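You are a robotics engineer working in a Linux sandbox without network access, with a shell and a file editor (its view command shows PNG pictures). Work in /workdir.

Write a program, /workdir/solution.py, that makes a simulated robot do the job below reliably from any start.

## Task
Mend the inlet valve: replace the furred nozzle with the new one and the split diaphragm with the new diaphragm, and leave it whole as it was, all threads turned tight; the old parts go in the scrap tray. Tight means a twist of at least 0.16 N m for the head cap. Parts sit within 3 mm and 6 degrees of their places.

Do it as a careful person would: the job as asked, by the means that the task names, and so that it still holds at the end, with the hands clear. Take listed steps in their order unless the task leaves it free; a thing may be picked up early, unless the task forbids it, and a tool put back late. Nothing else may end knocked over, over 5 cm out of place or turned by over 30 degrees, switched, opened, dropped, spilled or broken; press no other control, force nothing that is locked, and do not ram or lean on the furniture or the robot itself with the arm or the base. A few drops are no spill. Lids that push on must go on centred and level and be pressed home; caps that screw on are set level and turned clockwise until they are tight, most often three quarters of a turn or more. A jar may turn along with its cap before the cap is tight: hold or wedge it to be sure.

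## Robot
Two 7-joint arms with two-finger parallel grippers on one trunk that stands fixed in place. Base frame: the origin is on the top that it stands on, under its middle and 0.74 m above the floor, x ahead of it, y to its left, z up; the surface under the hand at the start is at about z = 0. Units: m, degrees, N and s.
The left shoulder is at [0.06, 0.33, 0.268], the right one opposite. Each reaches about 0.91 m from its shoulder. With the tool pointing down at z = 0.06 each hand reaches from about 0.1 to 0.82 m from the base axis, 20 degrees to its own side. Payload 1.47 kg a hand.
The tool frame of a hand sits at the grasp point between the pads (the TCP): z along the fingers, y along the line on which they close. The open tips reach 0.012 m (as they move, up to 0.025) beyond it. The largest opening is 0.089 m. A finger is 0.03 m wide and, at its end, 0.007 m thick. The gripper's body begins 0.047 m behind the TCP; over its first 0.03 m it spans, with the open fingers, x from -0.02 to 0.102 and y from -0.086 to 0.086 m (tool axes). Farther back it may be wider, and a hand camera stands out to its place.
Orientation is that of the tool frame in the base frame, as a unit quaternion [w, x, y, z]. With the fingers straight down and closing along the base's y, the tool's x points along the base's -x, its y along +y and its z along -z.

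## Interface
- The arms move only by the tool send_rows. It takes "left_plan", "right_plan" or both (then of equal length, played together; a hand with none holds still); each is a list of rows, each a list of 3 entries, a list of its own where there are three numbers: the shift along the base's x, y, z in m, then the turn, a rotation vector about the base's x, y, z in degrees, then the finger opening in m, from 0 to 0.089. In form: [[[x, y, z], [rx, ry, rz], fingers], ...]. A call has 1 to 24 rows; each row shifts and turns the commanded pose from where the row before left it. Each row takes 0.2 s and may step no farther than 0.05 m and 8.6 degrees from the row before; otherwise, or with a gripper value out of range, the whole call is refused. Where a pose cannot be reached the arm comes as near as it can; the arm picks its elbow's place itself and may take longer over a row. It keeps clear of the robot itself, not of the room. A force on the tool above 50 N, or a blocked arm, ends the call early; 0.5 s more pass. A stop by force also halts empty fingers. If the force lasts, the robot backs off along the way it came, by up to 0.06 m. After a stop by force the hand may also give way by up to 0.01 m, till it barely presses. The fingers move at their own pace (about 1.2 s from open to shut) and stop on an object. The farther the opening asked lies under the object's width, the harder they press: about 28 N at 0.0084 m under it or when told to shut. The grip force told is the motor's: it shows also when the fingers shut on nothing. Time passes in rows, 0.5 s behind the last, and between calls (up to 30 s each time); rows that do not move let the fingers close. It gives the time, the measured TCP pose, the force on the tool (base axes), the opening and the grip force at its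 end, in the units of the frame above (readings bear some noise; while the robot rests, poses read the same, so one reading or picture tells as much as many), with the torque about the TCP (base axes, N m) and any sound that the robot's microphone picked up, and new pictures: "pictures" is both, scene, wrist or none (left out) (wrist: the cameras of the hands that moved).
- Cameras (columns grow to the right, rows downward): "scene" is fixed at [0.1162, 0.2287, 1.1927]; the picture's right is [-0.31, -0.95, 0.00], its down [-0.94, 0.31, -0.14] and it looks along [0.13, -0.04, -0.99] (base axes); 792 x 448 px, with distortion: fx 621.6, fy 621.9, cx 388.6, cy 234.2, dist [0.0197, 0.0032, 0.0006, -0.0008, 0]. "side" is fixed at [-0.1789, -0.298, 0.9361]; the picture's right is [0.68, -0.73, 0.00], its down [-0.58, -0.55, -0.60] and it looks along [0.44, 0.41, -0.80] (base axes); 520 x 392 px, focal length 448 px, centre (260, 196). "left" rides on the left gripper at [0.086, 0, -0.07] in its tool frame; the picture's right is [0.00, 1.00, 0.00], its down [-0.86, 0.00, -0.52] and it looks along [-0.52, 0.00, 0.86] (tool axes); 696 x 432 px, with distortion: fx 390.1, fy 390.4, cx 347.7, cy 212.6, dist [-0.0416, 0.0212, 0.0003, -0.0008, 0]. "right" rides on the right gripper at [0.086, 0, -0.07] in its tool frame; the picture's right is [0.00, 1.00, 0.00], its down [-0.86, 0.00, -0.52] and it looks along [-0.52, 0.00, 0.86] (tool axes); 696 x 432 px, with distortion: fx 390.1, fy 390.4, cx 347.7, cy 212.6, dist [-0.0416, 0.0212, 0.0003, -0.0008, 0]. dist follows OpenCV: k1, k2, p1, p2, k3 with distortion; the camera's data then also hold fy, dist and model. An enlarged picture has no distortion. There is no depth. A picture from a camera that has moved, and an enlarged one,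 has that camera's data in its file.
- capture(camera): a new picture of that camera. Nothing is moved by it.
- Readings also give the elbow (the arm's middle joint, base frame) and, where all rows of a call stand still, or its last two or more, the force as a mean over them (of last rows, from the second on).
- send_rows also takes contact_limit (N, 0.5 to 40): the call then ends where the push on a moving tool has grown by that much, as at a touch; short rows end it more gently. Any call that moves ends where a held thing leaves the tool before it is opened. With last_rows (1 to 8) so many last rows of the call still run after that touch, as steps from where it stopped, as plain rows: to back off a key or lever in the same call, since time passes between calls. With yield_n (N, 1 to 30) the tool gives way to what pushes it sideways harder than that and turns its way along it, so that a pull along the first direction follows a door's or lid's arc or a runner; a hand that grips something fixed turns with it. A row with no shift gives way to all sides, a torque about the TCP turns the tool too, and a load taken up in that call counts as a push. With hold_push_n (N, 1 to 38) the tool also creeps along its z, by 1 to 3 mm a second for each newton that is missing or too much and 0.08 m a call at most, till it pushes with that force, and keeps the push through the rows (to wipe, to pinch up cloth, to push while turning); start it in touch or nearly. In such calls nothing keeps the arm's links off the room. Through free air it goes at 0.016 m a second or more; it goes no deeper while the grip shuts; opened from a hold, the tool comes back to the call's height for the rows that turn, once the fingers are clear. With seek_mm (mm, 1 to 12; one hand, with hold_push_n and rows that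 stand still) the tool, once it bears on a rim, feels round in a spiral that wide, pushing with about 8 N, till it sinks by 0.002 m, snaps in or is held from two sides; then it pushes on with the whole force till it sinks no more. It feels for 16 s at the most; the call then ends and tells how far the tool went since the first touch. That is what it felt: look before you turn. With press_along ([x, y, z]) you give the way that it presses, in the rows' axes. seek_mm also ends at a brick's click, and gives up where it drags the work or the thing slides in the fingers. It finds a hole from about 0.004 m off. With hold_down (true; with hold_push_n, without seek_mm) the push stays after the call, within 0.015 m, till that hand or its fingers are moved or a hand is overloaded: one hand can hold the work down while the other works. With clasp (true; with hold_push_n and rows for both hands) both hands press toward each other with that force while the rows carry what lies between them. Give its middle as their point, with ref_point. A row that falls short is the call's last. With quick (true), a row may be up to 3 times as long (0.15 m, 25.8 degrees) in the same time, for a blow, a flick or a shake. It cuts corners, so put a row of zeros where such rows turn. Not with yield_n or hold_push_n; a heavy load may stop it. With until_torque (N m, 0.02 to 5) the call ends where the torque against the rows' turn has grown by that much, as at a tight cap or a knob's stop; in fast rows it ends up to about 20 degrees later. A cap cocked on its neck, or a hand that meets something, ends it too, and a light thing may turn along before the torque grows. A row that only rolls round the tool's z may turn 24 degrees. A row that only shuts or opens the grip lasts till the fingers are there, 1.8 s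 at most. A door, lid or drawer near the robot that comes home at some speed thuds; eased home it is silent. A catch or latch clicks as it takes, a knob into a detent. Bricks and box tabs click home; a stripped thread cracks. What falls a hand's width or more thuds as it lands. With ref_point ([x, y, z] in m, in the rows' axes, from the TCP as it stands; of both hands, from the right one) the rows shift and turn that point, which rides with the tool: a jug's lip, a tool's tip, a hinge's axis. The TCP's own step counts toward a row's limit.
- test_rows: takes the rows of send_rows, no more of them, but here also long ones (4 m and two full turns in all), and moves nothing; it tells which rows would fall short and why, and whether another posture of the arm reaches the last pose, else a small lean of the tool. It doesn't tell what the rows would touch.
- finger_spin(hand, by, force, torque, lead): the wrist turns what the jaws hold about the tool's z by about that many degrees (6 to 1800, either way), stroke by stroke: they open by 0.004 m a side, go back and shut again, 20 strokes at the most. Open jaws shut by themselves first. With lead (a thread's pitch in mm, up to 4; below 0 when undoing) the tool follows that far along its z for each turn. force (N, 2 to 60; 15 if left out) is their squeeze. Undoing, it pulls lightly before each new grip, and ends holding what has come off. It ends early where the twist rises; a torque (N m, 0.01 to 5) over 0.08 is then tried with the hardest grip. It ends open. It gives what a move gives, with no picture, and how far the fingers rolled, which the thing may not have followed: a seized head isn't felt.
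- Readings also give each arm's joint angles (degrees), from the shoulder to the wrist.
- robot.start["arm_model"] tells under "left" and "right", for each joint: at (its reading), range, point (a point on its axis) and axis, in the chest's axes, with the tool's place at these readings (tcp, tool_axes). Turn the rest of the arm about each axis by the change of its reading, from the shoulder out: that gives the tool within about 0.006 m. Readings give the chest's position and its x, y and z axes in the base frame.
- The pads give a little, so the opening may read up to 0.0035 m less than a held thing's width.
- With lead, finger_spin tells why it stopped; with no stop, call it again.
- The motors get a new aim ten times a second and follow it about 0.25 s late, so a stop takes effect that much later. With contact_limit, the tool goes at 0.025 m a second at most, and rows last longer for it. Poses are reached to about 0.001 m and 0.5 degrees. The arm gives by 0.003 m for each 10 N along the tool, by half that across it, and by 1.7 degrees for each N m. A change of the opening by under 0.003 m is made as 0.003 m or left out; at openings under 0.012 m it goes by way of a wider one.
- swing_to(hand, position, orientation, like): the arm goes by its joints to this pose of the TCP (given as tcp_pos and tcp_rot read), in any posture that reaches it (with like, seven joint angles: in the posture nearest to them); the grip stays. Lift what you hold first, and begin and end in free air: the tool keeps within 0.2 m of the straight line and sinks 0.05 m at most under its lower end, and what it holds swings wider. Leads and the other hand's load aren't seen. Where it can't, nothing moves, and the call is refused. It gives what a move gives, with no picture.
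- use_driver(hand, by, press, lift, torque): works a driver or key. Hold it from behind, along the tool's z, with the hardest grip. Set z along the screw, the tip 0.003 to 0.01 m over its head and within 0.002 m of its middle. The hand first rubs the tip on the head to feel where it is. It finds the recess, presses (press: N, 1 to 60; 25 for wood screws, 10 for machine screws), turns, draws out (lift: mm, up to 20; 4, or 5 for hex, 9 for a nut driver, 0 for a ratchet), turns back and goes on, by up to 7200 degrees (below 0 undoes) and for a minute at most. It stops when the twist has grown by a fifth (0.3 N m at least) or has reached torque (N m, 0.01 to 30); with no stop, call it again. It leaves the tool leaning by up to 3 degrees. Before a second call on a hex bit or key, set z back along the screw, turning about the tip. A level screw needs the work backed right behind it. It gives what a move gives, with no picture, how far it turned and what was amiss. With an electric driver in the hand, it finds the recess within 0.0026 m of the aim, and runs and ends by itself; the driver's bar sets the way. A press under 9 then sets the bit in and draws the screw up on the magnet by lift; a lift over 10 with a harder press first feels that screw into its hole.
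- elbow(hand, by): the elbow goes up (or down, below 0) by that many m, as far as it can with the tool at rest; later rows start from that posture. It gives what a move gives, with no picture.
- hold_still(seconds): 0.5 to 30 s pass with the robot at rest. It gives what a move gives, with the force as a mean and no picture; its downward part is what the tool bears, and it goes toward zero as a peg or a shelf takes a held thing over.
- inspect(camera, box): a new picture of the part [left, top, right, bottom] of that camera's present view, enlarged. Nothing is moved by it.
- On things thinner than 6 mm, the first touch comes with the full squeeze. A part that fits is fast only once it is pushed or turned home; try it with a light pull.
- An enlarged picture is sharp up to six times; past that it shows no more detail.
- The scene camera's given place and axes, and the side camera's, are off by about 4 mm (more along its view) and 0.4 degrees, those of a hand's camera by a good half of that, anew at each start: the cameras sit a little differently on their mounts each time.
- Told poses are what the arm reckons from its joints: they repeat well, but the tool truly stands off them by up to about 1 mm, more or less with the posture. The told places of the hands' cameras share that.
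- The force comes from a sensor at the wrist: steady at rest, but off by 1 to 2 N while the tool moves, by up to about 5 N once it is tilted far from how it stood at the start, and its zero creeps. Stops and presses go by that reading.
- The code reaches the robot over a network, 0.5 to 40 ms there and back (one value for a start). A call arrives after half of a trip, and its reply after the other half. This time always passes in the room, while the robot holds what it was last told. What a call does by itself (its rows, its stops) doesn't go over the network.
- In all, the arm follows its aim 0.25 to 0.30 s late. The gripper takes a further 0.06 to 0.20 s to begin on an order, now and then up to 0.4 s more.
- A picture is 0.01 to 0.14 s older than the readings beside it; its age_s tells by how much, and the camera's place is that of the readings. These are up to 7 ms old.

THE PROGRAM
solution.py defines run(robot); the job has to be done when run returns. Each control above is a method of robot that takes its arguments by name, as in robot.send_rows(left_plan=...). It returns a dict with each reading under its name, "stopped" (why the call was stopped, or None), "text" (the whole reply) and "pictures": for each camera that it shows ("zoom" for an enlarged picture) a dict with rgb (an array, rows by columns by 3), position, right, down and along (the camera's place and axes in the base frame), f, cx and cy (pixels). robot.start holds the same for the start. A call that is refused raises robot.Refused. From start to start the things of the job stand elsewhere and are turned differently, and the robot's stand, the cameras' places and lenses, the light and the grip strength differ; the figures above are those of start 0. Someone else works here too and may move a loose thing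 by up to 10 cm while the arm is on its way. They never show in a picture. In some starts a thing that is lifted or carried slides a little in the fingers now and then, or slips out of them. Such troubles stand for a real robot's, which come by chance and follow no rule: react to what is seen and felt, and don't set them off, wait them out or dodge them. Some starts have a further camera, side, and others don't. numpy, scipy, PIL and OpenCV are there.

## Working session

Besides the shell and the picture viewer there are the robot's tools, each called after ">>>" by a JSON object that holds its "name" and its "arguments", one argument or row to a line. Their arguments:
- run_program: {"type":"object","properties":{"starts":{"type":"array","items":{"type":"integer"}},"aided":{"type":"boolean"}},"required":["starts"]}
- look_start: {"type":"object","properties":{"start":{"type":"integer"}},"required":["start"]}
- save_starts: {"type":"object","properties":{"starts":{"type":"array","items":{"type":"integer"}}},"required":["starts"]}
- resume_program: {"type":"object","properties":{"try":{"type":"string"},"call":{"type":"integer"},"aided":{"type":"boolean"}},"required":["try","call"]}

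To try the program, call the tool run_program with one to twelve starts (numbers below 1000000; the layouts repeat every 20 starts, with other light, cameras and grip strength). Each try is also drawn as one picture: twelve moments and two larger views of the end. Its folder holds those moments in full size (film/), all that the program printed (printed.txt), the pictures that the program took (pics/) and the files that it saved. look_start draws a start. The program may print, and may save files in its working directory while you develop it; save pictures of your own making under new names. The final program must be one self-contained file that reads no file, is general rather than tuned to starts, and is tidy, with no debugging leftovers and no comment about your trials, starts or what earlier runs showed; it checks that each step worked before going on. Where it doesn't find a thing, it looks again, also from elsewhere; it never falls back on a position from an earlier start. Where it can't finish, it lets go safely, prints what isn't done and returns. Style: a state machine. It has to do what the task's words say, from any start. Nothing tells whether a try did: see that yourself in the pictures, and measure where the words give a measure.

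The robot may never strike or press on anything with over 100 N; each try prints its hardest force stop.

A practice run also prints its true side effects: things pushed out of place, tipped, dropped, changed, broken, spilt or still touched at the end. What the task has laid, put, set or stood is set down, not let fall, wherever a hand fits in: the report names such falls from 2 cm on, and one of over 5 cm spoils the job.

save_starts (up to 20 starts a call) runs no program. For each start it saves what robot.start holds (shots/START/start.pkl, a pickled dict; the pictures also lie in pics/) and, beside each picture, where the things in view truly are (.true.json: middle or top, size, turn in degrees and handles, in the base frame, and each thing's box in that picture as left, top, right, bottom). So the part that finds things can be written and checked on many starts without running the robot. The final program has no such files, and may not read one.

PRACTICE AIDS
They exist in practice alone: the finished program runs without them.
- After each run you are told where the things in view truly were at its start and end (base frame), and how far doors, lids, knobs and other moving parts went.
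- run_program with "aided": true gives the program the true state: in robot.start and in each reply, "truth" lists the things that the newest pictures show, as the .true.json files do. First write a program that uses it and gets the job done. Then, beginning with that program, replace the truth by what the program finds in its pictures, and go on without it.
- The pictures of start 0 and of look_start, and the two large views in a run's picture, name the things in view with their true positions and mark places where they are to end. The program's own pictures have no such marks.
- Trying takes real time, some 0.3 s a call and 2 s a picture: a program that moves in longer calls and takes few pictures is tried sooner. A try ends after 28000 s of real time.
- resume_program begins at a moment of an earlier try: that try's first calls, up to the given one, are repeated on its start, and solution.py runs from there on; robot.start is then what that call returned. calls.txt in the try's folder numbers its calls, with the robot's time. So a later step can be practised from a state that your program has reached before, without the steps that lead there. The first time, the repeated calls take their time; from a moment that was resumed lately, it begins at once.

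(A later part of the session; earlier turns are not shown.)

```bash
cd /workdir; cat src/p5_plan.py src/p6_bench.py
```

```text
# ------------------------------------------------------------------------------------------- planning

HOVER = 50 * MM
STROKE = 45.0
TOUCHING = 1.4 * MM


class Places(NamedTuple):
    """Poses that a part may have, what each costs, and the direction in which it comes and goes."""
    poses: np.ndarray
    costs: object = 0.0
    way: np.ndarray = Z


def cheapest(guesses, extra, patience, bound=np.inf):
    """The index and cost of the best choice, where extra(index) is added to a guess but is slow to work out."""
    best, least, since = None, bound, 0
    for index in np.argsort(guesses):
        if guesses[index] >= least - 0.05 or since > patience * (1 if np.isfinite(least) else 8):
            break
        cost, since = guesses[index] + extra(index), since + 1
        if cost < least:
            best, least, since = index, cost, 0
    return best, (np.inf if best is None else least)


@lru_cache(maxsize=None)
def grasps(part):
    """The tool's poses in a part's frame that give the pads enough of it, each with a cost."""
    found = []
    heights = np.linspace(*part.between, 41)
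    pitches = range(-180, 180, 15) if part.is_round else (0,)
    for pitch, ahead, deep in itertools.product(pitches, range(-15, 16, 3), np.arange(-3, 16, 1.5)):
        pose = shift(z=heights.mean()) @ turn(Y, 180 + pitch) @ shift(ahead * MM, 0, deep * MM - fingertip(part.width))
        x, _, z = apply(inverse(pose), np.outer(heights, Z)).T
        inside = np.minimum(15 * MM - np.abs(x), fingertip(part.width) - MM - z)
        held = (inside > 0).mean() * np.ptp(heights)
        if held < 0.55 * part.enough or inside.max() < 3 * MM:
            continue
        if part.avoid and part.avoid.distance(apply(inverse(part.avoid.frame) @ pose, finger_points(part))).min() < MM:
            continue
        found.append((pose, 2 * max(1 - held / part.enough, 0) + 0.4 * max(1 - inside.max() / (7 * MM), 0)
                      + abs(ahead) / 60 + abs(deep) / 200))
    return np.array([pose for pose, _ in found]), np.array([cost for _, cost in found])


@lru_cache(maxsize=None)
def finger_points(part):
    """Points on the fingers, both open for the part and shut on it."""
    return np.vstack([fingers(round(opening, 4)).skin(4.5 * MM) for opening in (part.opening, part.width)])


@lru_cache(maxsize=None)
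def tip_points(part):
    """A few points on the ends of the fingers, both open for the part and shut on it."""
    return np.array([(x * MM, side * (opening / 2 + y * MM), fingertip(opening) - z * MM)
                     for opening, y in ((part.width, 2), (part.opening, 7)) for side in (-1, 1)
                     for x, z in ((-16, 20), (-16, 0), (-6, 0), (6, 0), (16, 0), (16, 20))])


class Planner:
    """Chooses grips and paths that keep a hand clear of the table and of the things in a scene."""

    def __init__(self, hand, scene, banned=()):
        self.hand, self.arm, self.scene, self.banned = hand, hand.arm, scene, banned
        self.solids = [(solid, inverse(pose @ solid.frame)) for shape, pose in scene for solid in shape.solids]
        hulls = [apply(pose, hull) for shape, pose in scene for hull in shape.hulls]
        self.lows, self.highs = np.array([h.min(0) for h in hulls]), np.array([h.max(0) for h in hulls])

    def clearance(self, points, enough=0.025):
        """How far a set of points, or each of several sets, keeps from the table and the scene."""
        room, flat = np.minimum(points[..., 2], enough), points.reshape(-1, 3)
        near = ((self.lows < flat.max(0) + enough) & (self.highs > flat.min(0) - enough)).all(1)
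        for k in np.flatnonzero(near):
            close = ((points > self.lows[k] - enough) & (points < self.highs[k] + enough)).all(-1)
            if close.any():
                solid, back = self.solids[k]
                room[close] = np.minimum(room[close], solid.distance(apply(back, points[close])))
        return room.min(-1)

    def room(self, pose, points):
        """The clearance of the hand at a pose; points are those of its fingers and its load."""
        palm = self.clearance(apply(pose, PALM.skin(14 * MM)), 0.03) - 5 * MM
        return palm if palm < 0 else min(palm, self.clearance(apply(pose, points)))

    def reaches(self, pose):
        if any(side == self.hand.side and apart(pose, bad) < 0.025 and length(turn_between(pose, bad)) < 20
               for side, bad in self.banned):
            return False
        joints = self.arm.solve(pose)
        return joints is not None and self.clearance(self.arm.wrist(joints), 0.07) > 0.06

    def crowding(self, pose, part, way):
        """The cost of having the fingers round a part at this pose, and of getting there and away."""
        points = finger_points(part)
        if self.room(pose, points) < TOUCHING:
            return np.inf
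        around = [backed(pose, d) for d in (8 * MM, 25 * MM, HOVER)] + [shift(*way * d) @ pose for d in (0.02, HOVER)]
        room = min(self.room(other, points) for other in around)
        if room < TOUCHING or not all(self.reaches(other) for other in (pose, around[2], around[4])):
            return np.inf
        return max(9 * MM - room, 0) / (5 * MM)

    def guesses(self, places, grasp, part):
        """A quick estimate of what each of the places costs, which rules out those where the fingertips touch."""
        poses = places.poses @ grasp
        costs = self.arm.awkwardness(poses) + places.costs
        best = np.argsort(costs)[:min(np.isfinite(costs).sum(), 72)]
        result = np.full(len(poses), np.inf)
        if len(best):
            tips = tip_points(part) @ poses[best, :3, :3].transpose(0, 2, 1) + poses[best, None, :3, 3]
            result[best] = np.where(self.clearance(tips, 2 * TOUCHING) < TOUCHING, np.inf, costs[best])
        return result

    def visit(self, places, grasp, part):
        """The best of the places for a part that is held with this grasp, and its cost."""
        best, cost = cheapest(self.guesses(places, grasp, part),
                              lambda k: self.crowding(places.poses[k] @ grasp, part, places.way), 6)
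        return (None if best is None else places.poses[best]), cost

    def pick(self, part, starts, goals, bound):
        """The tool's pose for picking a part up so that it can be put in one of the goals, and the cost."""
        poses, costs = grasps(part)
        guesses = np.full((len(poses), 2), np.inf)
        guesses[:, 0] = [self.guesses(starts, pose, part).min() for pose in poses]
        for k in np.flatnonzero(costs + guesses[:, 0] < bound):
            guesses[k, 1] = self.guesses(goals, poses[k], part).min()
        found = {}

        def extra(k):
            found[k], cost = self.visit(starts, poses[k], part)
            return cost if found[k] is None else cost + self.visit(goals, poses[k], part)[1] - guesses[k].sum()

        best, cost = cheapest(costs + guesses.sum(1), extra, 20, bound)
        return (None if best is None else found[best] @ poses[best]), cost

    def twisting_grip(self, part, pose):
        """The tool's pose on the cap in the middle of a stroke, and the cost."""
        grasp = shift(z=part.between.mean() + fingertip(part.width) - 3 * MM) @ turn(Y, 180)
        strokes = np.array([part.alike(pose) @ turn(Z, by) @ grasp for by in (0, -STROKE, STROKE)])
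        best, cost = cheapest(self.arm.awkwardness(strokes).max(1),
                              lambda k: max(self.crowding(other, part, Z) for other in strokes[:, k]), 24)
        return (None if best is None else strokes[0, best]), cost

    def outlook(self, point, radius, earlier, hiders):
        """A pose from which the camera sees all round the point, and from another side than the earlier eyes."""
        poses = np.array([shift(*point) @ turn(Z, spin) @ turn(Y, 180 + lean) @ shift(-0.02 + 0.22 * height, 0, -height)
                          for spin in range(0, 360, 20) for lean in (0, -20, 20)
                          for height in np.array([0.11, 0.18, 0.28]) + radius])
        eyes = (poses @ self.hand.mount)[:, :3, 3]
        guesses = self.arm.awkwardness(poses) + 4 * np.linalg.norm(eyes - point, axis=1)
        for eye in earlier:
            guesses += np.maximum(50 - np.degrees(np.arccos(np.clip(unit(eyes - point) @ unit(eye - point), -1, 1))), 0) / 15
        probes = point + Round.circle(min(radius, 0.02), 0.004, 8)

        def extra(k):
            if self.room(poses[k], self.points()) < 0.02 or not self.reaches(poses[k]):
                return np.inf
            return 4 * hidden(probes, eyes[k], hiders).mean()

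        best, cost = cheapest(guesses, extra, 25)
        return (None if best is None else poses[best]), cost

    def points(self):
        """Points on the fingers as they are, and on what they hold."""
        points = fingers(round(self.hand.width, 3)).skin(7 * MM)
        if self.hand.load:
            points = np.vstack([points, apply(self.hand.hold, self.hand.load.shape.skin(6 * MM))])
        return points

    def path(self, goal, step=0.03):
        """A path up, across and down to the goal, as low as keeps clear."""
        start, points = self.hand.aim, self.points()
        needed = min(0.018, self.room(start, points) - MM, self.room(goal, points) - MM)
        best, most = None, -np.inf
        for height in np.arange(max(start[2, 3], goal[2, 3]), max(start[2, 3], goal[2, 3], 0.5) + MM, 0.025):
            corners = [start] + [raised(pose, height - pose[2, 3]) for pose in (start, goal)] + [goal]
            legs = [(a, b) for a, b in zip(corners, corners[1:]) if not np.allclose(a, b)] or [(start, goal)]
            room = min(self.room(pose, points) for leg in legs for pose in self.arm.sweep(*leg, 0.015))
            if room > most:
                best, most = legs, room
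            if room >= needed:
                break
        if most < min(needed, 4 * MM):
            raise Trouble(f"no clear path for the {self.hand.side} hand")
        return [pose for leg in best for pose in self.arm.sweep(*leg, step)]


# -------------------------------------------------------------------------------------------- finding

STATIONS = ((-20, 0.46), (0, 0.22), (60, 0.38))    # azimuth inwards and radius of the survey's pictures
ON_TABLE = (4, 4, 0, 0, 0, 3)                      # the slack of a thing that rests as it is believed to


def attitudes(part, point, views, blobs):
    """Poses near the point in which a part's patch would show as these blobs, the best match first."""
    tilts = range(0, 181, 15) if part.is_round else (0,)
    turns = [turn(Z, yaw) @ turn(Y, tilt) for tilt in tilts for yaw in range(0, 360, 15)
             if yaw == 0 or 0 < tilt < 180 or not part.is_round]
    slope = np.vstack([(view.project(point + np.eye(3) * MM) - view.project(point)).T / MM for view in views])
    centres = np.concatenate([blob.mean(0) for blob in blobs])
    matches = []
    for pose in (shift(*point) @ turned @ shift(*-part.patch.middle) for turned in turns):
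        for _ in range(3):
            masks = [view.silhouette([(part.patch, pose)]) for view in views]
            moments = [cv2.moments(mask.astype(np.uint8)) for mask in masks]
            shown = np.array([m[key] / max(m["m00"], 1) for m in moments for key in ("m10", "m01")])
            pose = shift(*np.linalg.lstsq(slope, centres - shown, rcond=None)[0]) @ pose
        shared = [mask[blob[:, 1], blob[:, 0]].sum() for mask, blob in zip(masks, blobs)]
        overlap = sum(both / (m["m00"] + len(blob) - both) for both, m, blob in zip(shared, moments, blobs))
        sunk = max(-apply(pose, part.shape.corners)[:, 2].min() - 2 * MM, 0)
        matches.append((overlap - 30 * sunk, pose))
    return [pose for _, pose in sorted(matches, key=lambda match: -match[0])]


class Bench:
    """The things on the table, the hands, and the looking that tells where the things are."""

    def __init__(self, robot):
        self.hands = [Hand(robot, side) for side in ("right", "left")]
        self.valve = Thing("valve", STAND, "blue", BASE.solids[0], Shape(FLOAT_ARM.at(FLOAT_POSE)[0]))
        self.tray = Thing("scrap tray", TRAY, "red", Box((-74, 74), (-54, 54), (0, 30)))
        self.block = Thing("spares block", BLOCK, "wood", BLOCK.solids[0])
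        self.leaflet = Thing("leaflet", LEAFLET, "pale", LEAFLET.solids[0], Shape(LEAFLET.solids[1]))
        self.old_nozzle, self.new_nozzle = (
            Part(name, NOZZLE, colour, NOZZLE_SEAT, 16, (12.5, 22.5), 9)
            for name, colour in (("furred nozzle", "brown"), ("new nozzle", "red")))
        self.old_diaphragm, self.new_diaphragm = (
            Part(name, DIAPHRAGM, colour, DIAPHRAGM_SEAT, 12, (3, 13), 7, avoid=DIAPHRAGM.solids[0])
            for name, colour in (("split diaphragm", "pale"), ("new diaphragm", "black")))
        self.ring = Part("seat ring", RING, "pale", RING_SEAT, 39, (0, 22), 14, outline=RING.solids[1])
        self.cap = Part("head cap", CAP, "white", CAP_SEAT, 51, (4, 33), 22, outline=CAP.solids[0])
        self.pin = Part("pivot pin", PIN, "orange", PIN_SEAT, 13, (0, 14), 11, lies=90)
        self.float = Part("float arm", FLOAT_ARM, "blue", FLOAT_SEAT, 54, (12, 43), 20, is_round=False,
                          patch=Shape(FLOAT))
        self.spares = [self.new_nozzle, self.new_diaphragm]
        self.scrap = [self.old_nozzle, self.old_diaphragm]
        self.parts = [self.old_nozzle, self.new_nozzle, self.ring, self.old_diaphragm, self.new_diaphragm,
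                      self.cap, self.float, self.pin]     # in the order in which they go on
        self.things = [self.valve, self.tray, self.block, self.leaflet, *self.parts]
        self.overview = []                             # the last views of the whole table
        self.bare = np.zeros(PLAN.shape[:2], bool)     # where the plan shows bare table
        self.banned = []                               # (side, pose) that a hand was found not to reach

    def scene(self, *without):
        left_out = [*without, *(hand.load for hand in self.hands)]
        return [(ROBOT, np.eye(4))] + [(thing.shape, thing.pose) for thing in self.things
                                       if thing.pose is not None and thing not in left_out]

    def planner(self, hand, *without):
        return Planner(hand, self.scene(*without), self.banned)

    def holds(self, part):
        return any(hand.load is part for hand in self.hands)

    def park(self, hand):
        if not hand.idle:
            hand.go(self.planner(hand).path(hand.home))

    def travel(self, hand, goal, *onward):
        """Takes a hand to a pose through free air, if it can reach that and the poses that are to follow."""
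        for other in self.hands:
            if other is not hand:
                self.park(other)
        path = self.planner(hand).path(goal)
        if not hand.can_follow(path, onward):
            self.banned += [(hand.side, pose) for pose in (goal, *onward)]
            raise Trouble(f"the {hand.side} hand cannot reach its goal")
        hand.go(path)

    def view_of(self, point, radius, margin, earlier=()):
        """A view of a ball round the point, from whichever hand gets the better one."""
        busy = [hand for hand in self.hands if hand.load]
        hiders = self.scene(*(thing for thing in self.things if not thing.measured))
        offers = [(*self.planner(hand).outlook(point, radius, earlier, hiders), hand) for hand in busy or self.hands]
        pose, _, hand = min(offers, key=lambda offer: offer[1] + offer[2].idle)
        if pose is None:
            raise Trouble("no camera can be brought to look there")
        if not busy:
            hand.opening = LOOKING
        self.travel(hand, pose)
        return hand.look(point, radius + margin)

    def tour(self):
        """Views of the whole table, from high above all things. The cameras are calibrated on the way."""
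        views = []
        for hand in reversed(self.hands):
            if hand.load:
                continue
            hand.opening, seen = LOOKING, []
            for azimuth, radius in STATIONS:
                self.travel(hand, hand.arm.pose(azimuth * hand.arm.inward, radius, 0.46, 0, 0, -10))
                seen.append(hand.look())
            views += hand.calibrate(seen)
        self.overview = views
        return views

    def colouring(self, thing, pose, views):
        """How much of a thing's patch has its colour in the views, were it at that pose."""
        scene = self.scene(thing)
        shares = [view.filling(thing.patch, pose, thing.colour, scene) for view in views]
        shares = [share for share in shares if share is not None]
        return float(np.mean(shares)) if shares else 0.0

    def sighting(self, thing, pose, views, slack, frame=None):
        """The fit of a thing near a pose, with its merit: what its edges and its colour say for it."""
        fit = Fit(thing.shape, pose, views, slack, self.scene(thing), frame)
        fit.merit = fit.support * min(self.colouring(thing, fit.pose, views) / 0.6, 1.0)
        return fit

    def locate(self, thing, views):
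        """Looks for an upright thing all over the views. Tells whether it was found."""
        places = sorted(upright_places(thing.outline, views, 8), key=lambda p: -self.colouring(thing, p, views))
        fits = [self.sighting(thing, place, views, (10, 10, 0, 0, 0, 3)) for place in places[:3]]
        rough = max(fits, key=lambda fit: fit.merit).pose
        fits += [self.sighting(thing, rough @ turn(Z, flip), views, (20, 20, 0, 0, 0, 3)) for flip in (0, 180)]
        best = max(fits, key=lambda fit: fit.merit)
        thing.measured = best.merit > 0.4
        if thing.measured:
            thing.pose = best.pose
        return thing.measured

    def map_table(self, views):
        votes = 0.0
        for view in views:
            open_to_view = view.unscreened & ~view.silhouette(self.scene())
            votes += on_plan(view, np.where(view.coloured("table"), 1, -1).astype(np.float32) * open_to_view, 0.0)
        self.bare = cv2.medianBlur((votes > 0.3).astype(np.uint8), 7) > 0

    def shun(self, place):
        """Notes that the table is not bare at a place."""
        self.bare &= np.linalg.norm(PLAN - place[:2, 3], axis=2) > 0.04

    def spots(self, part, tilts):
        """Places for a part on bare table, well away from all other things and near the valve."""
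        free = self.bare.astype(np.uint8)
        for shape, pose in self.scene(part):
            for hull in shape.hulls:
                cv2.fillConvexPoly(free, cv2.convexHull(cells(apply(pose, hull))), 0)
        room = cv2.distanceTransform(free, cv2.DIST_L2, 5) * CELL
        grid = PLAN[::7, ::7][room[::7, ::7] > 0.03]
        turned = np.array([turn(Z, yaw) @ part.resting(tilt) for tilt in tilts for yaw in range(0, 360, 15)])
        outline = part.shape.skin(length(part.shape.size) / 6)
        clear = np.array([sample(room, cells(apply(pose, outline)[None, :, :2] + grid[:, None])).min(1)
                          for pose in turned]).T
        tools = np.array([shift(*point) @ turn(X, 180) for point in grid])
        reach = np.min([hand.arm.awkwardness(tools, spun=False) + hand.idle for hand in self.hands], 0)
        reach += 20 * np.maximum(0.25 - np.linalg.norm(grid, axis=1), 0)
        costs = (np.maximum(0.085 - clear, 0) / 0.025 + np.where(clear < 0.02, np.inf, 0)
                 + (reach + 2 * np.linalg.norm(grid - self.valve.pose[:2, 3], axis=1))[:, None])
        poses, prices = [], []
        while len(poses) < 8 * len(turned) and np.isfinite(costs).any():
            k = np.argmin(costs.min(1))
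            poses += [shift(*grid[k]) @ pose for pose in turned]
            prices += list(costs[k])
            costs[np.linalg.norm(grid - grid[k], axis=1) < 0.07] = np.inf
        if not poses:
            raise Trouble(f"there is no room on the table for the {part.name}")
        return Places(np.array(poses), np.array(prices))

    def patches(self, part, view, height):
        """The patches in a view that may be the part at that height: their places, pixels and likelihoods."""
        floors = [thing for thing in (self.valve, self.tray, self.block, self.ring) if thing.colour != part.colour]
        ground = (view.coloured("table") | view.coloured("wood")).astype(np.float32)
        found = []
        for pixels in view.blobs(part.colour, self.scene(part, *floors)):
            centre = pixels.mean(0)
            point = view.on_level(centre, height)[0]
            size = len(pixels) / view.scale(point) ** 2 / (0.75 * np.sort(part.patch.size)[1:].prod())
            if 0.15 < size < 2.0 and (point[:2] > PLAN[0, 0]).all() and (point[:2] < PLAN[-1, -1]).all():
                around = centre + Round.circle(0.75 * part.patch.size.max() * view.scale(point), 0, 24)[:, :2]
                found.append((point, pixels, min(size, 1 / size) * (0.1 + sample(ground, around).mean())))
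        return found

    def candidates(self, part, views):
        """Points on the table where the part may lie, the likeliest first."""
        height = part.patch.size.min() / 2
        found = [(point, odds) for view in views for point, _, odds in self.patches(part, view, height)]
        points = []
        while found:
            point, _ = max(found, key=lambda a: a[1] + sum(b[1] for b in found if length(a[0] - b[0]) < 0.03))
            found = [other for other in found if length(other[0] - point) > 0.04]
            points.append(point)
        return points

    def examine(self, part, point):
        """Measures a part that seems to lie about the point, from two sides. Tells whether it is there."""
        views, blobs = [], []
        for margin in (0.035, 0.02):
            views.append(self.view_of(point, part.radius, margin, [view.eye for view in views]))
            patches = self.patches(part, views[-1], point[2])
            if not patches:
                return False
            point, pixels, _ = max(patches, key=lambda patch: patch[2] / (0.03 + length(patch[0] - point)))
            blobs.append(pixels)
        poses = attitudes(part, point, views, blobs)
        usual = [pose for pose in poses[5:] if abs(angle(pose[:3, 2], Z) - part.lies) < 1]
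        slack = (3, 3, 3, 10, 10, 0 if part.is_round else 10)
        fits = [self.sighting(part, pose, views, slack, pose) for pose in poses[:5] + usual[:1]]
        most = 0.35
        for fit in fits:
            rest = part.settled(fit.pose, self.levels(apply(fit.pose, part.shape.middle)))
            sunk = apply(fit.pose, part.shape.corners)[:, 2].min() < -3 * MM
            merit = fit.merit * (1.15 if rest is not None else 0.5 if sunk else 1.0)
            if merit > most:
                most, part.pose, part.measured = merit, fit.pose if rest is None else rest, True
        return part.measured

    def levels(self, point):
        """The heights on which a part may stand at a point: the valve's plate, the tray, the table or the block."""
        for thing in (self.valve, self.tray):
            slab = thing.shape.solids[0]
            if thing.measured and (np.abs(apply(inverse(thing.pose @ slab.frame), point)) < slab.half)[:2].all():
                return [2 * slab.half[2]]
        return [0.0, BLOCK.high[2]]

    def seat_of(self, part):
        """The part's pose in its seat, and the direction in which it comes out."""
        return self.valve.pose @ part.seat.pose, self.valve.pose[:3, :3] @ part.seat.way

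    def check_seat(self, part, view):
        """Notes from a view whether a part is in its seat, and whether it is home there."""
        home, _ = self.seat_of(part)
        fit = self.sighting(part, home, [view], (4, 4, 0, 0, 0, 2))
        host = Fit(part.seat.host, self.valve.pose, [view], (3, 3, 0, 0, 0, 0), [(part.shape, fit.pose)])
        error = apart(fit.pose, host.pose @ part.seat.pose if host.support > 0.5 and host.share > 0.3 else home)
        part.fitted = part.measured = fit.merit > 0.35 and error < 6 * MM
        part.suspect = part.fitted and error > part.seat.play
        if part.fitted:
            part.pose = fit.pose if part.suspect else home

    def find_on_valve(self, part, point):
        """Looks for a part that was last known near the valve's top: in its seat, part way in, or lying there."""
        home, way = self.seat_of(part)
        self.check_seat(part, self.view_of(apply(home, part.shape.middle), part.radius, 0.01))
        if not part.measured and self.examine(part, point):
            offset = part.pose[:3, 3] - home[:3, 3]
            out, tilt = offset @ way, angle(part.pose[:3, 2], home[:3, 2])
            part.fitted = length(offset - out * way) < 4 * MM and out < part.seat.depth + 3 * MM and tilt < 12
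            part.suspect = part.fitted and out > 3 * MM

    def find(self, part):
        """Looks for a part round where it last was, and then all over the table."""
        last, views = None if part.pose is None else part.middle, self.overview
        part.fitted = False
        if last is not None:
            if length(last - apply(self.seat_of(part)[0], part.shape.middle)) < 0.1:
                self.find_on_valve(part, last)
            if part.measured:
                return
            views = [self.view_of(last * (1, 1, 0), 0.12, 1.0)]
        for fresh in (False, True):
            for point in self.candidates(part, self.tour() if fresh else views)[:3]:
                if self.examine(part, point):
                    return
        raise Trouble(f"the {part.name} is nowhere to be seen")

    def in_tray(self, part):
        local = apply(inverse(self.tray.pose), part.middle)
        return bool((np.abs(local) < TRAY.high).all())
```

```bash
cd /workdir; cat src/p7_job.py
```

```text
# ------------------------------------------------------------------------------------------- handling

TIGHT = 0.225    # N m: the twist that the cap is given


class Thread(Enum):
    FREE = "the cap is off its thread"
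    ENGAGED = "the cap is on its thread"
    TIGHT = "the cap has been given its twist"


class Fitter:
    """Takes parts, carries them, sets them down or into the valve, and turns the cap."""

    def __init__(self, bench):
        self.bench = bench
        self.thread = Thread.ENGAGED

    def seat_places(self, part):
        home, way = self.bench.seat_of(part)
        return Places(part.alike(home), 0.0, way)

    def table_places(self, part):
        return self.bench.spots(part, {part.lies, -part.lies})

    def tray_places(self, part):
        bench = self.bench
        others = [other.middle for other in bench.parts if other is not part]
        tilts = {0, round(angle(part.pose[:3, 2], Z) / 15) * 15}
        poses, costs = [], []
        for x, y, tilt in itertools.product((-36, 0, 36), (-12, 0, 12), tilts):
            point = apply(bench.tray.pose, (x * MM, y * MM, TRAY_FLOOR))
            if all(length(point - other) > 0.04 for other in others):
                poses += [shift(*point) @ turn(Z, yaw) @ part.resting(tilt) for yaw in range(0, 360, 15)]
                costs += [0.0 if x else 0.3] * 24
        return Places(np.array(poses), np.array(costs))

    def choose(self, part, goals):
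        """The hand and the tool's pose that suit best for taking a part to one of the goals."""
        starts = Places(part.alike(part.pose), 0.0, self.bench.seat_of(part)[1] if part.fitted else Z)
        best, bound = (None, None), 12.0
        for hand in sorted(self.bench.hands, key=lambda hand: hand.arm.awkwardness(starts.poses, spun=False).min()):
            tool, cost = self.bench.planner(hand, part).pick(part, starts, goals, bound - 0.5 * hand.idle)
            if tool is not None:
                best, bound = (hand, tool), cost + 0.5 * hand.idle
        return best

    def sight_seat(self, hand, part):
        """Looks at a part's seat and corrects where the valve is. Gives the shift that this makes."""
        bench, seat = self.bench, part.seat
        valve = bench.valve.pose
        shape = Shape(*seat.host.solids, *(part.shape.at(inverse(valve) @ part.pose) if part.fitted else ()))
        view = hand.look(apply(valve, seat.mouth), 0.04)
        fit = Fit(shape, valve, [view], (3, 3, 0, 0, 0, 0), bench.scene(part))
        if fit.support < 0.25:
            raise Trouble(f"the seat of the {part.name} does not show")
        correction = fit.pose @ inverse(valve)
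        for thing in (bench.valve, *(other for other in bench.parts if other.fitted)):
            thing.pose = correction @ thing.pose
        return correction

    def sight_loose(self, hand, thing):
        """Looks at a loose thing and corrects where it is. Gives the shift that this makes."""
        fit = self.bench.sighting(thing, thing.pose, [hand.look(thing.middle, thing.radius + 8 * MM)], ON_TABLE)
        if fit.merit < 0.35:
            thing.measured = False
            raise Trouble(f"the {thing.name} is not where it was")
        correction, thing.pose = fit.pose @ inverse(thing.pose), fit.pose
        return correction

    def sight_load(self, hand):
        """Looks how the part sits between the fingers, which squash it if it is soft."""
        part, pose = hand.load, hand.pose @ hand.hold
        view = hand.look(apply(pose, part.shape.middle), part.radius + 8 * MM, past_load=False)
        squashed = hand.pose @ np.diag([1, min((hand.width + 0.2 * MM) / part.width, 1), 1, 1]) @ hand.hold
        fit = Fit(part.shape, squashed, [view], (0.3, 0.3, 6, 0, 10, 0), self.bench.scene(), hand.pose)
        if fit.support < 0.25:
            raise Trouble(f"the {part.name} does not show between the fingers")
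        seen = fit.pose @ inverse(squashed) @ pose
        if apart(seen, pose) > 1.5 * MM or length(turn_between(seen, pose)) > 4:
            hand.hold = inverse(hand.pose) @ seen

    def reach_round(self, hand, part, tool):
        """Brings the open fingers round a part, after a last look at it."""
        hand.opening = part.opening
        self.bench.travel(hand, backed(tool, HOVER), tool)
        tool = (self.sight_seat if part.fitted else self.sight_loose)(hand, part) @ tool
        hand.go_straight(backed(tool, HOVER - 12 * MM))
        if hand.follow(line(hand.aim, tool, 4 * MM), contact_limit=5):
            hand.go_straight(backed(tool, HOVER), 0.01)
            part.measured = part.fitted
            raise Trouble(f"the fingers met something on their way round the {part.name}")

    def take(self, hand, part, tool):
        """Picks a part up, out of its seat if it is in it."""
        way, depth = (self.bench.seat_of(part)[1], part.seat.depth) if part.fitted else (Z, 0.0)
        self.reach_round(hand, part, tool)
        hand.close_on(part)
        hand.load, hand.hold = part, inverse(hand.aim) @ part.pose
        if hand.follow(line(hand.aim, shift(*way * (depth + 10 * MM)) @ hand.aim, 4 * MM), contact_limit=15):
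            self.let_go(hand)
            if part is self.bench.cap and part.fitted:
                self.thread = Thread.ENGAGED
            raise Trouble(f"the {part.name} does not come free")
        part.fitted = part.suspect = False

    def best_place(self, hand, places):
        place, _ = self.bench.planner(hand).visit(places, inverse(hand.hold), hand.load)
        if place is None:
            raise Trouble(f"the {hand.load.name} cannot be put in its place as it is held")
        return place

    def let_go(self, hand):
        """Opens the fingers and draws them back."""
        part = hand.load
        part.pose = hand.pose @ hand.hold
        hand.open(part.opening)
        hand.go_straight(backed(hand.aim, HOVER), 0.01)

    def set_down(self, hand, places, floor=None):
        """Sets the held part down gently on one of the places, which lie on the table or on a loose floor."""
        part, place = hand.load, self.best_place(hand, places)
        tool = place @ inverse(hand.hold)
        self.bench.travel(hand, raised(tool, 0.035), tool, backed(tool, HOVER))
        if floor:
            place = self.sight_loose(hand, floor) @ place
        self.sight_load(hand)
        tool = place @ inverse(hand.hold)
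        if hand.follow(line(hand.aim, raised(tool, 6 * MM), 4 * MM), contact_limit=3):
            self.bench.shun(place)
            raise Trouble(f"something is in the way of the {part.name}")
        hand.feel(raised(tool, -4 * MM), 2.0)
        self.let_go(hand)
        part.pose = place
        self.sight_loose(hand, part)

    def insert(self, hand):
        """Puts the held part into its seat, and looks whether it sits right."""
        bench, part, seat = self.bench, hand.load, hand.load.seat
        places = self.seat_places(part)
        place, way = self.best_place(hand, places), places.way
        tool = place @ inverse(hand.hold)
        peek = backed(shift(*way * (seat.depth + 10 * MM)) @ tool, 0.03)
        aside = peek @ shift(*(apply(inverse(peek) @ bench.valve.pose, seat.mouth)[:2] - seat.sight))
        planner = bench.planner(hand)
        if planner.room(aside, planner.points()) > 6 * MM and planner.reaches(aside):
            peek = aside
        bench.travel(hand, peek, tool, backed(tool, HOVER))
        place = self.sight_seat(hand, part) @ place
        self.sight_load(hand)
        tool = place @ inverse(hand.hold)
        hand.go(planner.path(shift(*way * (seat.depth + 6 * MM)) @ tool, 0.012))
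        hand.feel(shift(*way * -3 * MM) @ tool, 4.0)
        if self.press_home(hand, place, way) > 3.5 * MM:
            hand.go_straight(shift(*way * (seat.depth + 8 * MM)) @ hand.aim, 4 * MM)
            raise Misfit(f"the {part.name} does not go into its seat")
        part.measured = False
        self.let_go(hand)
        bench.check_seat(part, hand.look(part.middle, part.radius + 14 * MM))
        if part.suspect:
            raise Misfit(f"the {part.name} does not sit right")

    def press_home(self, hand, place, way):
        """Feels round for the seat while the held part stands short of its place. Gives how far short it ends."""
        def short():
            return ((hand.pose @ hand.hold)[:3, 3] - place[:3, 3]) @ way

        if short() > 2 * MM:
            with suppress(Trouble):
                self.sight_load(hand)
        before = np.inf
        while 2 * MM < short() < before - MM:
            before = short()
            hand.seek(-way)
        return short()

    def carrier(self, part, places):
        """The hand that holds the part so that it can go to the places, by way of the table if need be."""
        for hand in self.bench.hands:
            if hand.load is part:
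                return hand
        for _ in range(3):
            hand, tool = self.choose(part, places(part))
            if hand:
                self.take(hand, part, tool)
                return hand
            if not any(self.move(part, self.bench.spots(part, tilts)) for tilts in ((part.lies,), (90, -90))):
                break
        part.measured = part.fitted
        raise Trouble(f"no grip suits the {part.name} as it lies")

    def move(self, part, spots):
        """Moves a part to one of the spots on the table. Tells whether there was a grip for that."""
        hand, tool = self.choose(part, spots)
        if hand:
            self.take(hand, part, tool)
            self.set_down(hand, spots)
        return hand is not None

    def put_aside(self, part):
        self.set_down(self.carrier(part, self.table_places), self.table_places(part))

    def scrap(self, part):
        self.set_down(self.carrier(part, self.tray_places), self.tray_places(part), self.bench.tray)

    def fit(self, part):
        self.insert(self.carrier(part, self.seat_places))

    @contextmanager
    def hand_round(self, cap):
        """Keeps a hand round the cap in the valve. Gives it and the tool's pose in the cap's frame."""
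        offers = [(*self.bench.planner(hand, cap).twisting_grip(cap, cap.pose), hand) for hand in self.bench.hands]
        tool, _, hand = min(offers, key=lambda offer: offer[1] + 0.5 * offer[2].idle)
        if tool is None:
            raise Trouble("no hand can turn the cap")
        self.reach_round(hand, cap, tool)
        self.thread = Thread.ENGAGED
        try:
            yield hand, inverse(cap.pose) @ hand.aim
        finally:
            hand.open(cap.opening)
            hand.go_straight(backed(hand.aim, HOVER))

    def turns_in(self, cap):
        """By how many turns the cap is reckoned to be down its thread."""
        return (self.bench.seat_of(cap)[0][2, 3] - cap.pose[2, 3]) / CAP_LEAD

    def twist(self, hand, grasp, start, end, step, **limits):
        """Turns the gripped cap from one angle to another, following its thread. Tells whether that was stopped."""
        cap, before = self.bench.cap, hand.pose
        turns_in = self.turns_in(cap)
        goal = raised(cap.pose, np.clip((end - start) / 360, turns_in - CAP_TURNS, turns_in) * CAP_LEAD)
        stopped = hand.follow(line(hand.aim, goal @ turn(Z, end) @ grasp, 0.01, step), **limits)
        turned = turn_between(before, hand.pose)[2] / 360
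        cap.pose = raised(cap.pose, np.clip(turned, turns_in - CAP_TURNS, turns_in) * CAP_LEAD)
        return stopped

    def regrip(self, hand, grasp, at):
        """Grips the cap anew at an angle. Gives what the twist read while the fingers were open."""
        cap = self.bench.cap
        hand.open(cap.opening)
        hand.go(line(hand.aim, cap.pose @ turn(Z, at) @ grasp, 0.01, 22))
        hand.settle()
        zero = hand.torque[2]
        hand.close_on(cap)
        return zero

    @staticmethod
    def lifts(hand):
        """Whether what the hand grips follows a light pull."""
        hand.settle()
        rest, force = hand.aim, hand.force[2]
        hand.follow([raised(rest, k * MM) for k in (1, 2, 3)])
        hand.settle()
        pull = force - hand.force[2]
        hand.follow([rest])
        return pull < 2.5

    def unscrew(self, cap):
        """Turns the cap until a light pull lifts it, and leaves it there."""
        with self.hand_round(cap) as (hand, grasp):
            for _ in range(28):
                self.regrip(hand, grasp, -STROKE)
                if self.twist(hand, grasp, -STROKE, STROKE, 15, until_torque=1.2):
                    raise Trouble("the cap does not turn")
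                if self.turns_in(cap) < 0.04 and self.lifts(hand):
                    self.thread = Thread.FREE
                    return
            raise Trouble("the cap does not come off its thread")

    def tighten(self, cap):
        """Runs the cap down its thread, and then creeps up to the twist that it needs."""
        with self.hand_round(cap) as (hand, grasp):
            for _ in range(28):
                zero = self.regrip(hand, grasp, STROKE)
                step = 10 if self.turns_in(cap) < CAP_TURNS - 0.6 else 4
                if not self.twist(hand, grasp, STROKE, -STROKE, step, until_torque=0.08):
                    hand.settle()
                    if hand.torque[2] - zero < 0.07:
                        continue
                for at in np.arange(turn_between(cap.pose @ grasp, hand.aim)[2], -STROKE - 10, -2):
                    hand.settle()
                    if hand.torque[2] - zero > TIGHT:
                        cap.suspect = self.turns_in(cap) < CAP_TURNS - 0.5
                        if cap.suspect:
                            raise Misfit("the cap sticks before it is down")
                        self.thread = Thread.TIGHT
                        return
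                    self.twist(hand, grasp, at, at - 2, 3)
            cap.suspect = True
            raise Misfit("the cap does not get tight")


# -------------------------------------------------------------------------------------- state machine

class State(Enum):
    SURVEY = "survey the table"
    FIND = "find the {}"
    UNSCREW = "unscrew the {}"
    PUT_ASIDE = "put the {} aside"
    SCRAP = "put the {} in the scrap tray"
    FIT = "fit the {}"
    TIGHTEN = "tighten the {}"
    CHECK = "check the finished work"
    DONE = "nothing"


class Job:
    """The state machine. Each state acts on one thing; what is then known of the things decides the next state."""

    TRIES, STEPS = 6, 90

    def __init__(self, robot):
        self.bench = Bench(robot)
        self.fitter = fitter = Fitter(self.bench)
        self.troubles = (Trouble, robot.Refused)
        self.failures = Counter()
        self.surveyed = self.checked = False
        self.actions = {State.SURVEY: self.survey, State.FIND: self.find, State.UNSCREW: fitter.unscrew,
                        State.PUT_ASIDE: fitter.put_aside, State.SCRAP: fitter.scrap, State.FIT: fitter.fit,
                        State.TIGHTEN: fitter.tighten, State.CHECK: self.check}

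    @property
    def stack(self):
        """The parts in the valve, the innermost first."""
        return [part for part in self.bench.parts if part.fitted]

    def next_state(self):
        """The next state and its thing. A part left in the fingers by a failure gets every second try as it is."""
        bench = self.bench
        if not self.surveyed:
            return State.SURVEY, bench.valve
        for thing in (*bench.parts, bench.tray):
            if not thing.measured:
                return State.FIND, thing
        state, part = self.next_work()
        for hand in bench.hands:
            if hand.load and (hand.load is not part or self.failures[state, part] % 2 == 0):
                return State.PUT_ASIDE, hand.load
        return state, part

    def next_work(self):
        """Strips the valve down to what may stay in it, and builds it up from there."""
        bench, stack = self.bench, self.stack
        wanted = [part for part in bench.parts if part not in bench.scrap]
        for part in bench.scrap:
            if not part.fitted and (bench.holds(part) or not bench.in_tray(part)):
                return State.SCRAP, part
        for part in wanted:
            if not part.fitted and not bench.holds(part) and part.middle[2] > BODY.low[2]:
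                return State.PUT_ASIDE, part
        if stack != wanted[:len(stack)] or any(part.suspect for part in stack):
            if stack[-1] is bench.cap and self.fitter.thread is not Thread.FREE:
                return State.UNSCREW, bench.cap
            return State.SCRAP if stack[-1] in bench.scrap else State.PUT_ASIDE, stack[-1]
        if bench.cap.fitted and self.fitter.thread is not Thread.TIGHT:
            return State.TIGHTEN, bench.cap
        if stack != wanted:
            return State.FIT, wanted[len(stack)]
        return State.DONE if self.checked else State.CHECK, bench.valve

    def survey(self, valve):
        bench = self.bench
        for hand in bench.hands:
            hand.go_straight(raised(hand.aim, max(hand.home[2, 3] - hand.aim[2, 3], 0)))
        for hand in bench.hands:
            hand.swing_home()
        views = bench.tour()
        valve.shape = WHOLE_VALVE
        if not bench.locate(valve, views):
            raise Trouble("the valve is nowhere to be seen")
        for thing in (bench.leaflet, bench.tray, bench.block):
            bench.locate(thing, views)
        valve.shape = STAND
        for part in bench.parts:
            if part not in bench.spares:
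                part.pose = valve.pose @ (CAP_POSE if part is bench.cap else part.seat.pose)
                part.fitted = part.measured = True
        bench.map_table(views)
        self.surveyed = True

    def find(self, thing):
        if isinstance(thing, Part):
            self.bench.find(thing)
        elif not self.bench.locate(thing, self.bench.tour()):
            raise Trouble(f"the {thing.name} is nowhere to be seen")

    def check(self, valve):
        """Looks once more at the tray and at the top of the valve."""
        bench = self.bench
        view = bench.view_of(bench.tray.middle, bench.tray.radius, 0.01)
        for thing in (bench.tray, *bench.scrap):
            thing.measured = bench.sighting(thing, thing.pose, [view], ON_TABLE).merit > 0.35
        view = bench.view_of(apply(valve.pose, PIN_SEAT.mouth), 0.06, 1.0)
        for part in (bench.float, bench.pin):
            bench.check_seat(part, view)
        self.checked = True

    def let_go_safely(self):
        """Sets down what a hand still holds, wherever it first touches if need be, and takes both hands away."""
        for hand in self.bench.hands:
            if hand.load:
                with suppress(*self.troubles):
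                    self.fitter.put_aside(hand.load)
            if hand.load:
                with suppress(*self.troubles):
                    hand.feel(raised(hand.aim, -hand.aim[2, 3]), 2.0, 5 * MM)
                    self.fitter.let_go(hand)
        for hand in self.bench.hands:
            with suppress(*self.troubles):
                self.bench.park(hand)

    def undone(self):
        bench = self.bench
        steps = [(State.SCRAP, part) for part in bench.scrap
                 if not (part.measured and bench.tray.measured and bench.in_tray(part))]
        steps += [(State.FIT, part) for part in bench.parts
                  if part not in bench.scrap and not (part.fitted and part.measured)]
        if self.fitter.thread is not Thread.TIGHT:
            steps.append((State.TIGHTEN, bench.cap))
        return [state.value.format(thing.name) for state, thing in steps] or [State.CHECK.value]

    def run(self):
        for _ in range(self.STEPS):
            state, thing = step = self.next_state()
            if state is State.DONE or self.failures[step] >= self.TRIES:
                break
            try:
                self.actions[state](thing)
            except self.troubles as trouble:
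                print(f"Could not {state.value.format(thing.name)}: {trouble}.")
                self.failures[step] += 1
                below = [part for part in self.stack if part is not thing]
                if isinstance(trouble, Misfit) and self.failures[step] % 2 == 0 and below:
                    below[-1].suspect = True
        self.let_go_safely()
        print("The valve is mended." if state is State.DONE else "Not done: " + "; ".join(self.undone()) + ".")


def run(robot):
    Job(robot).run()
```

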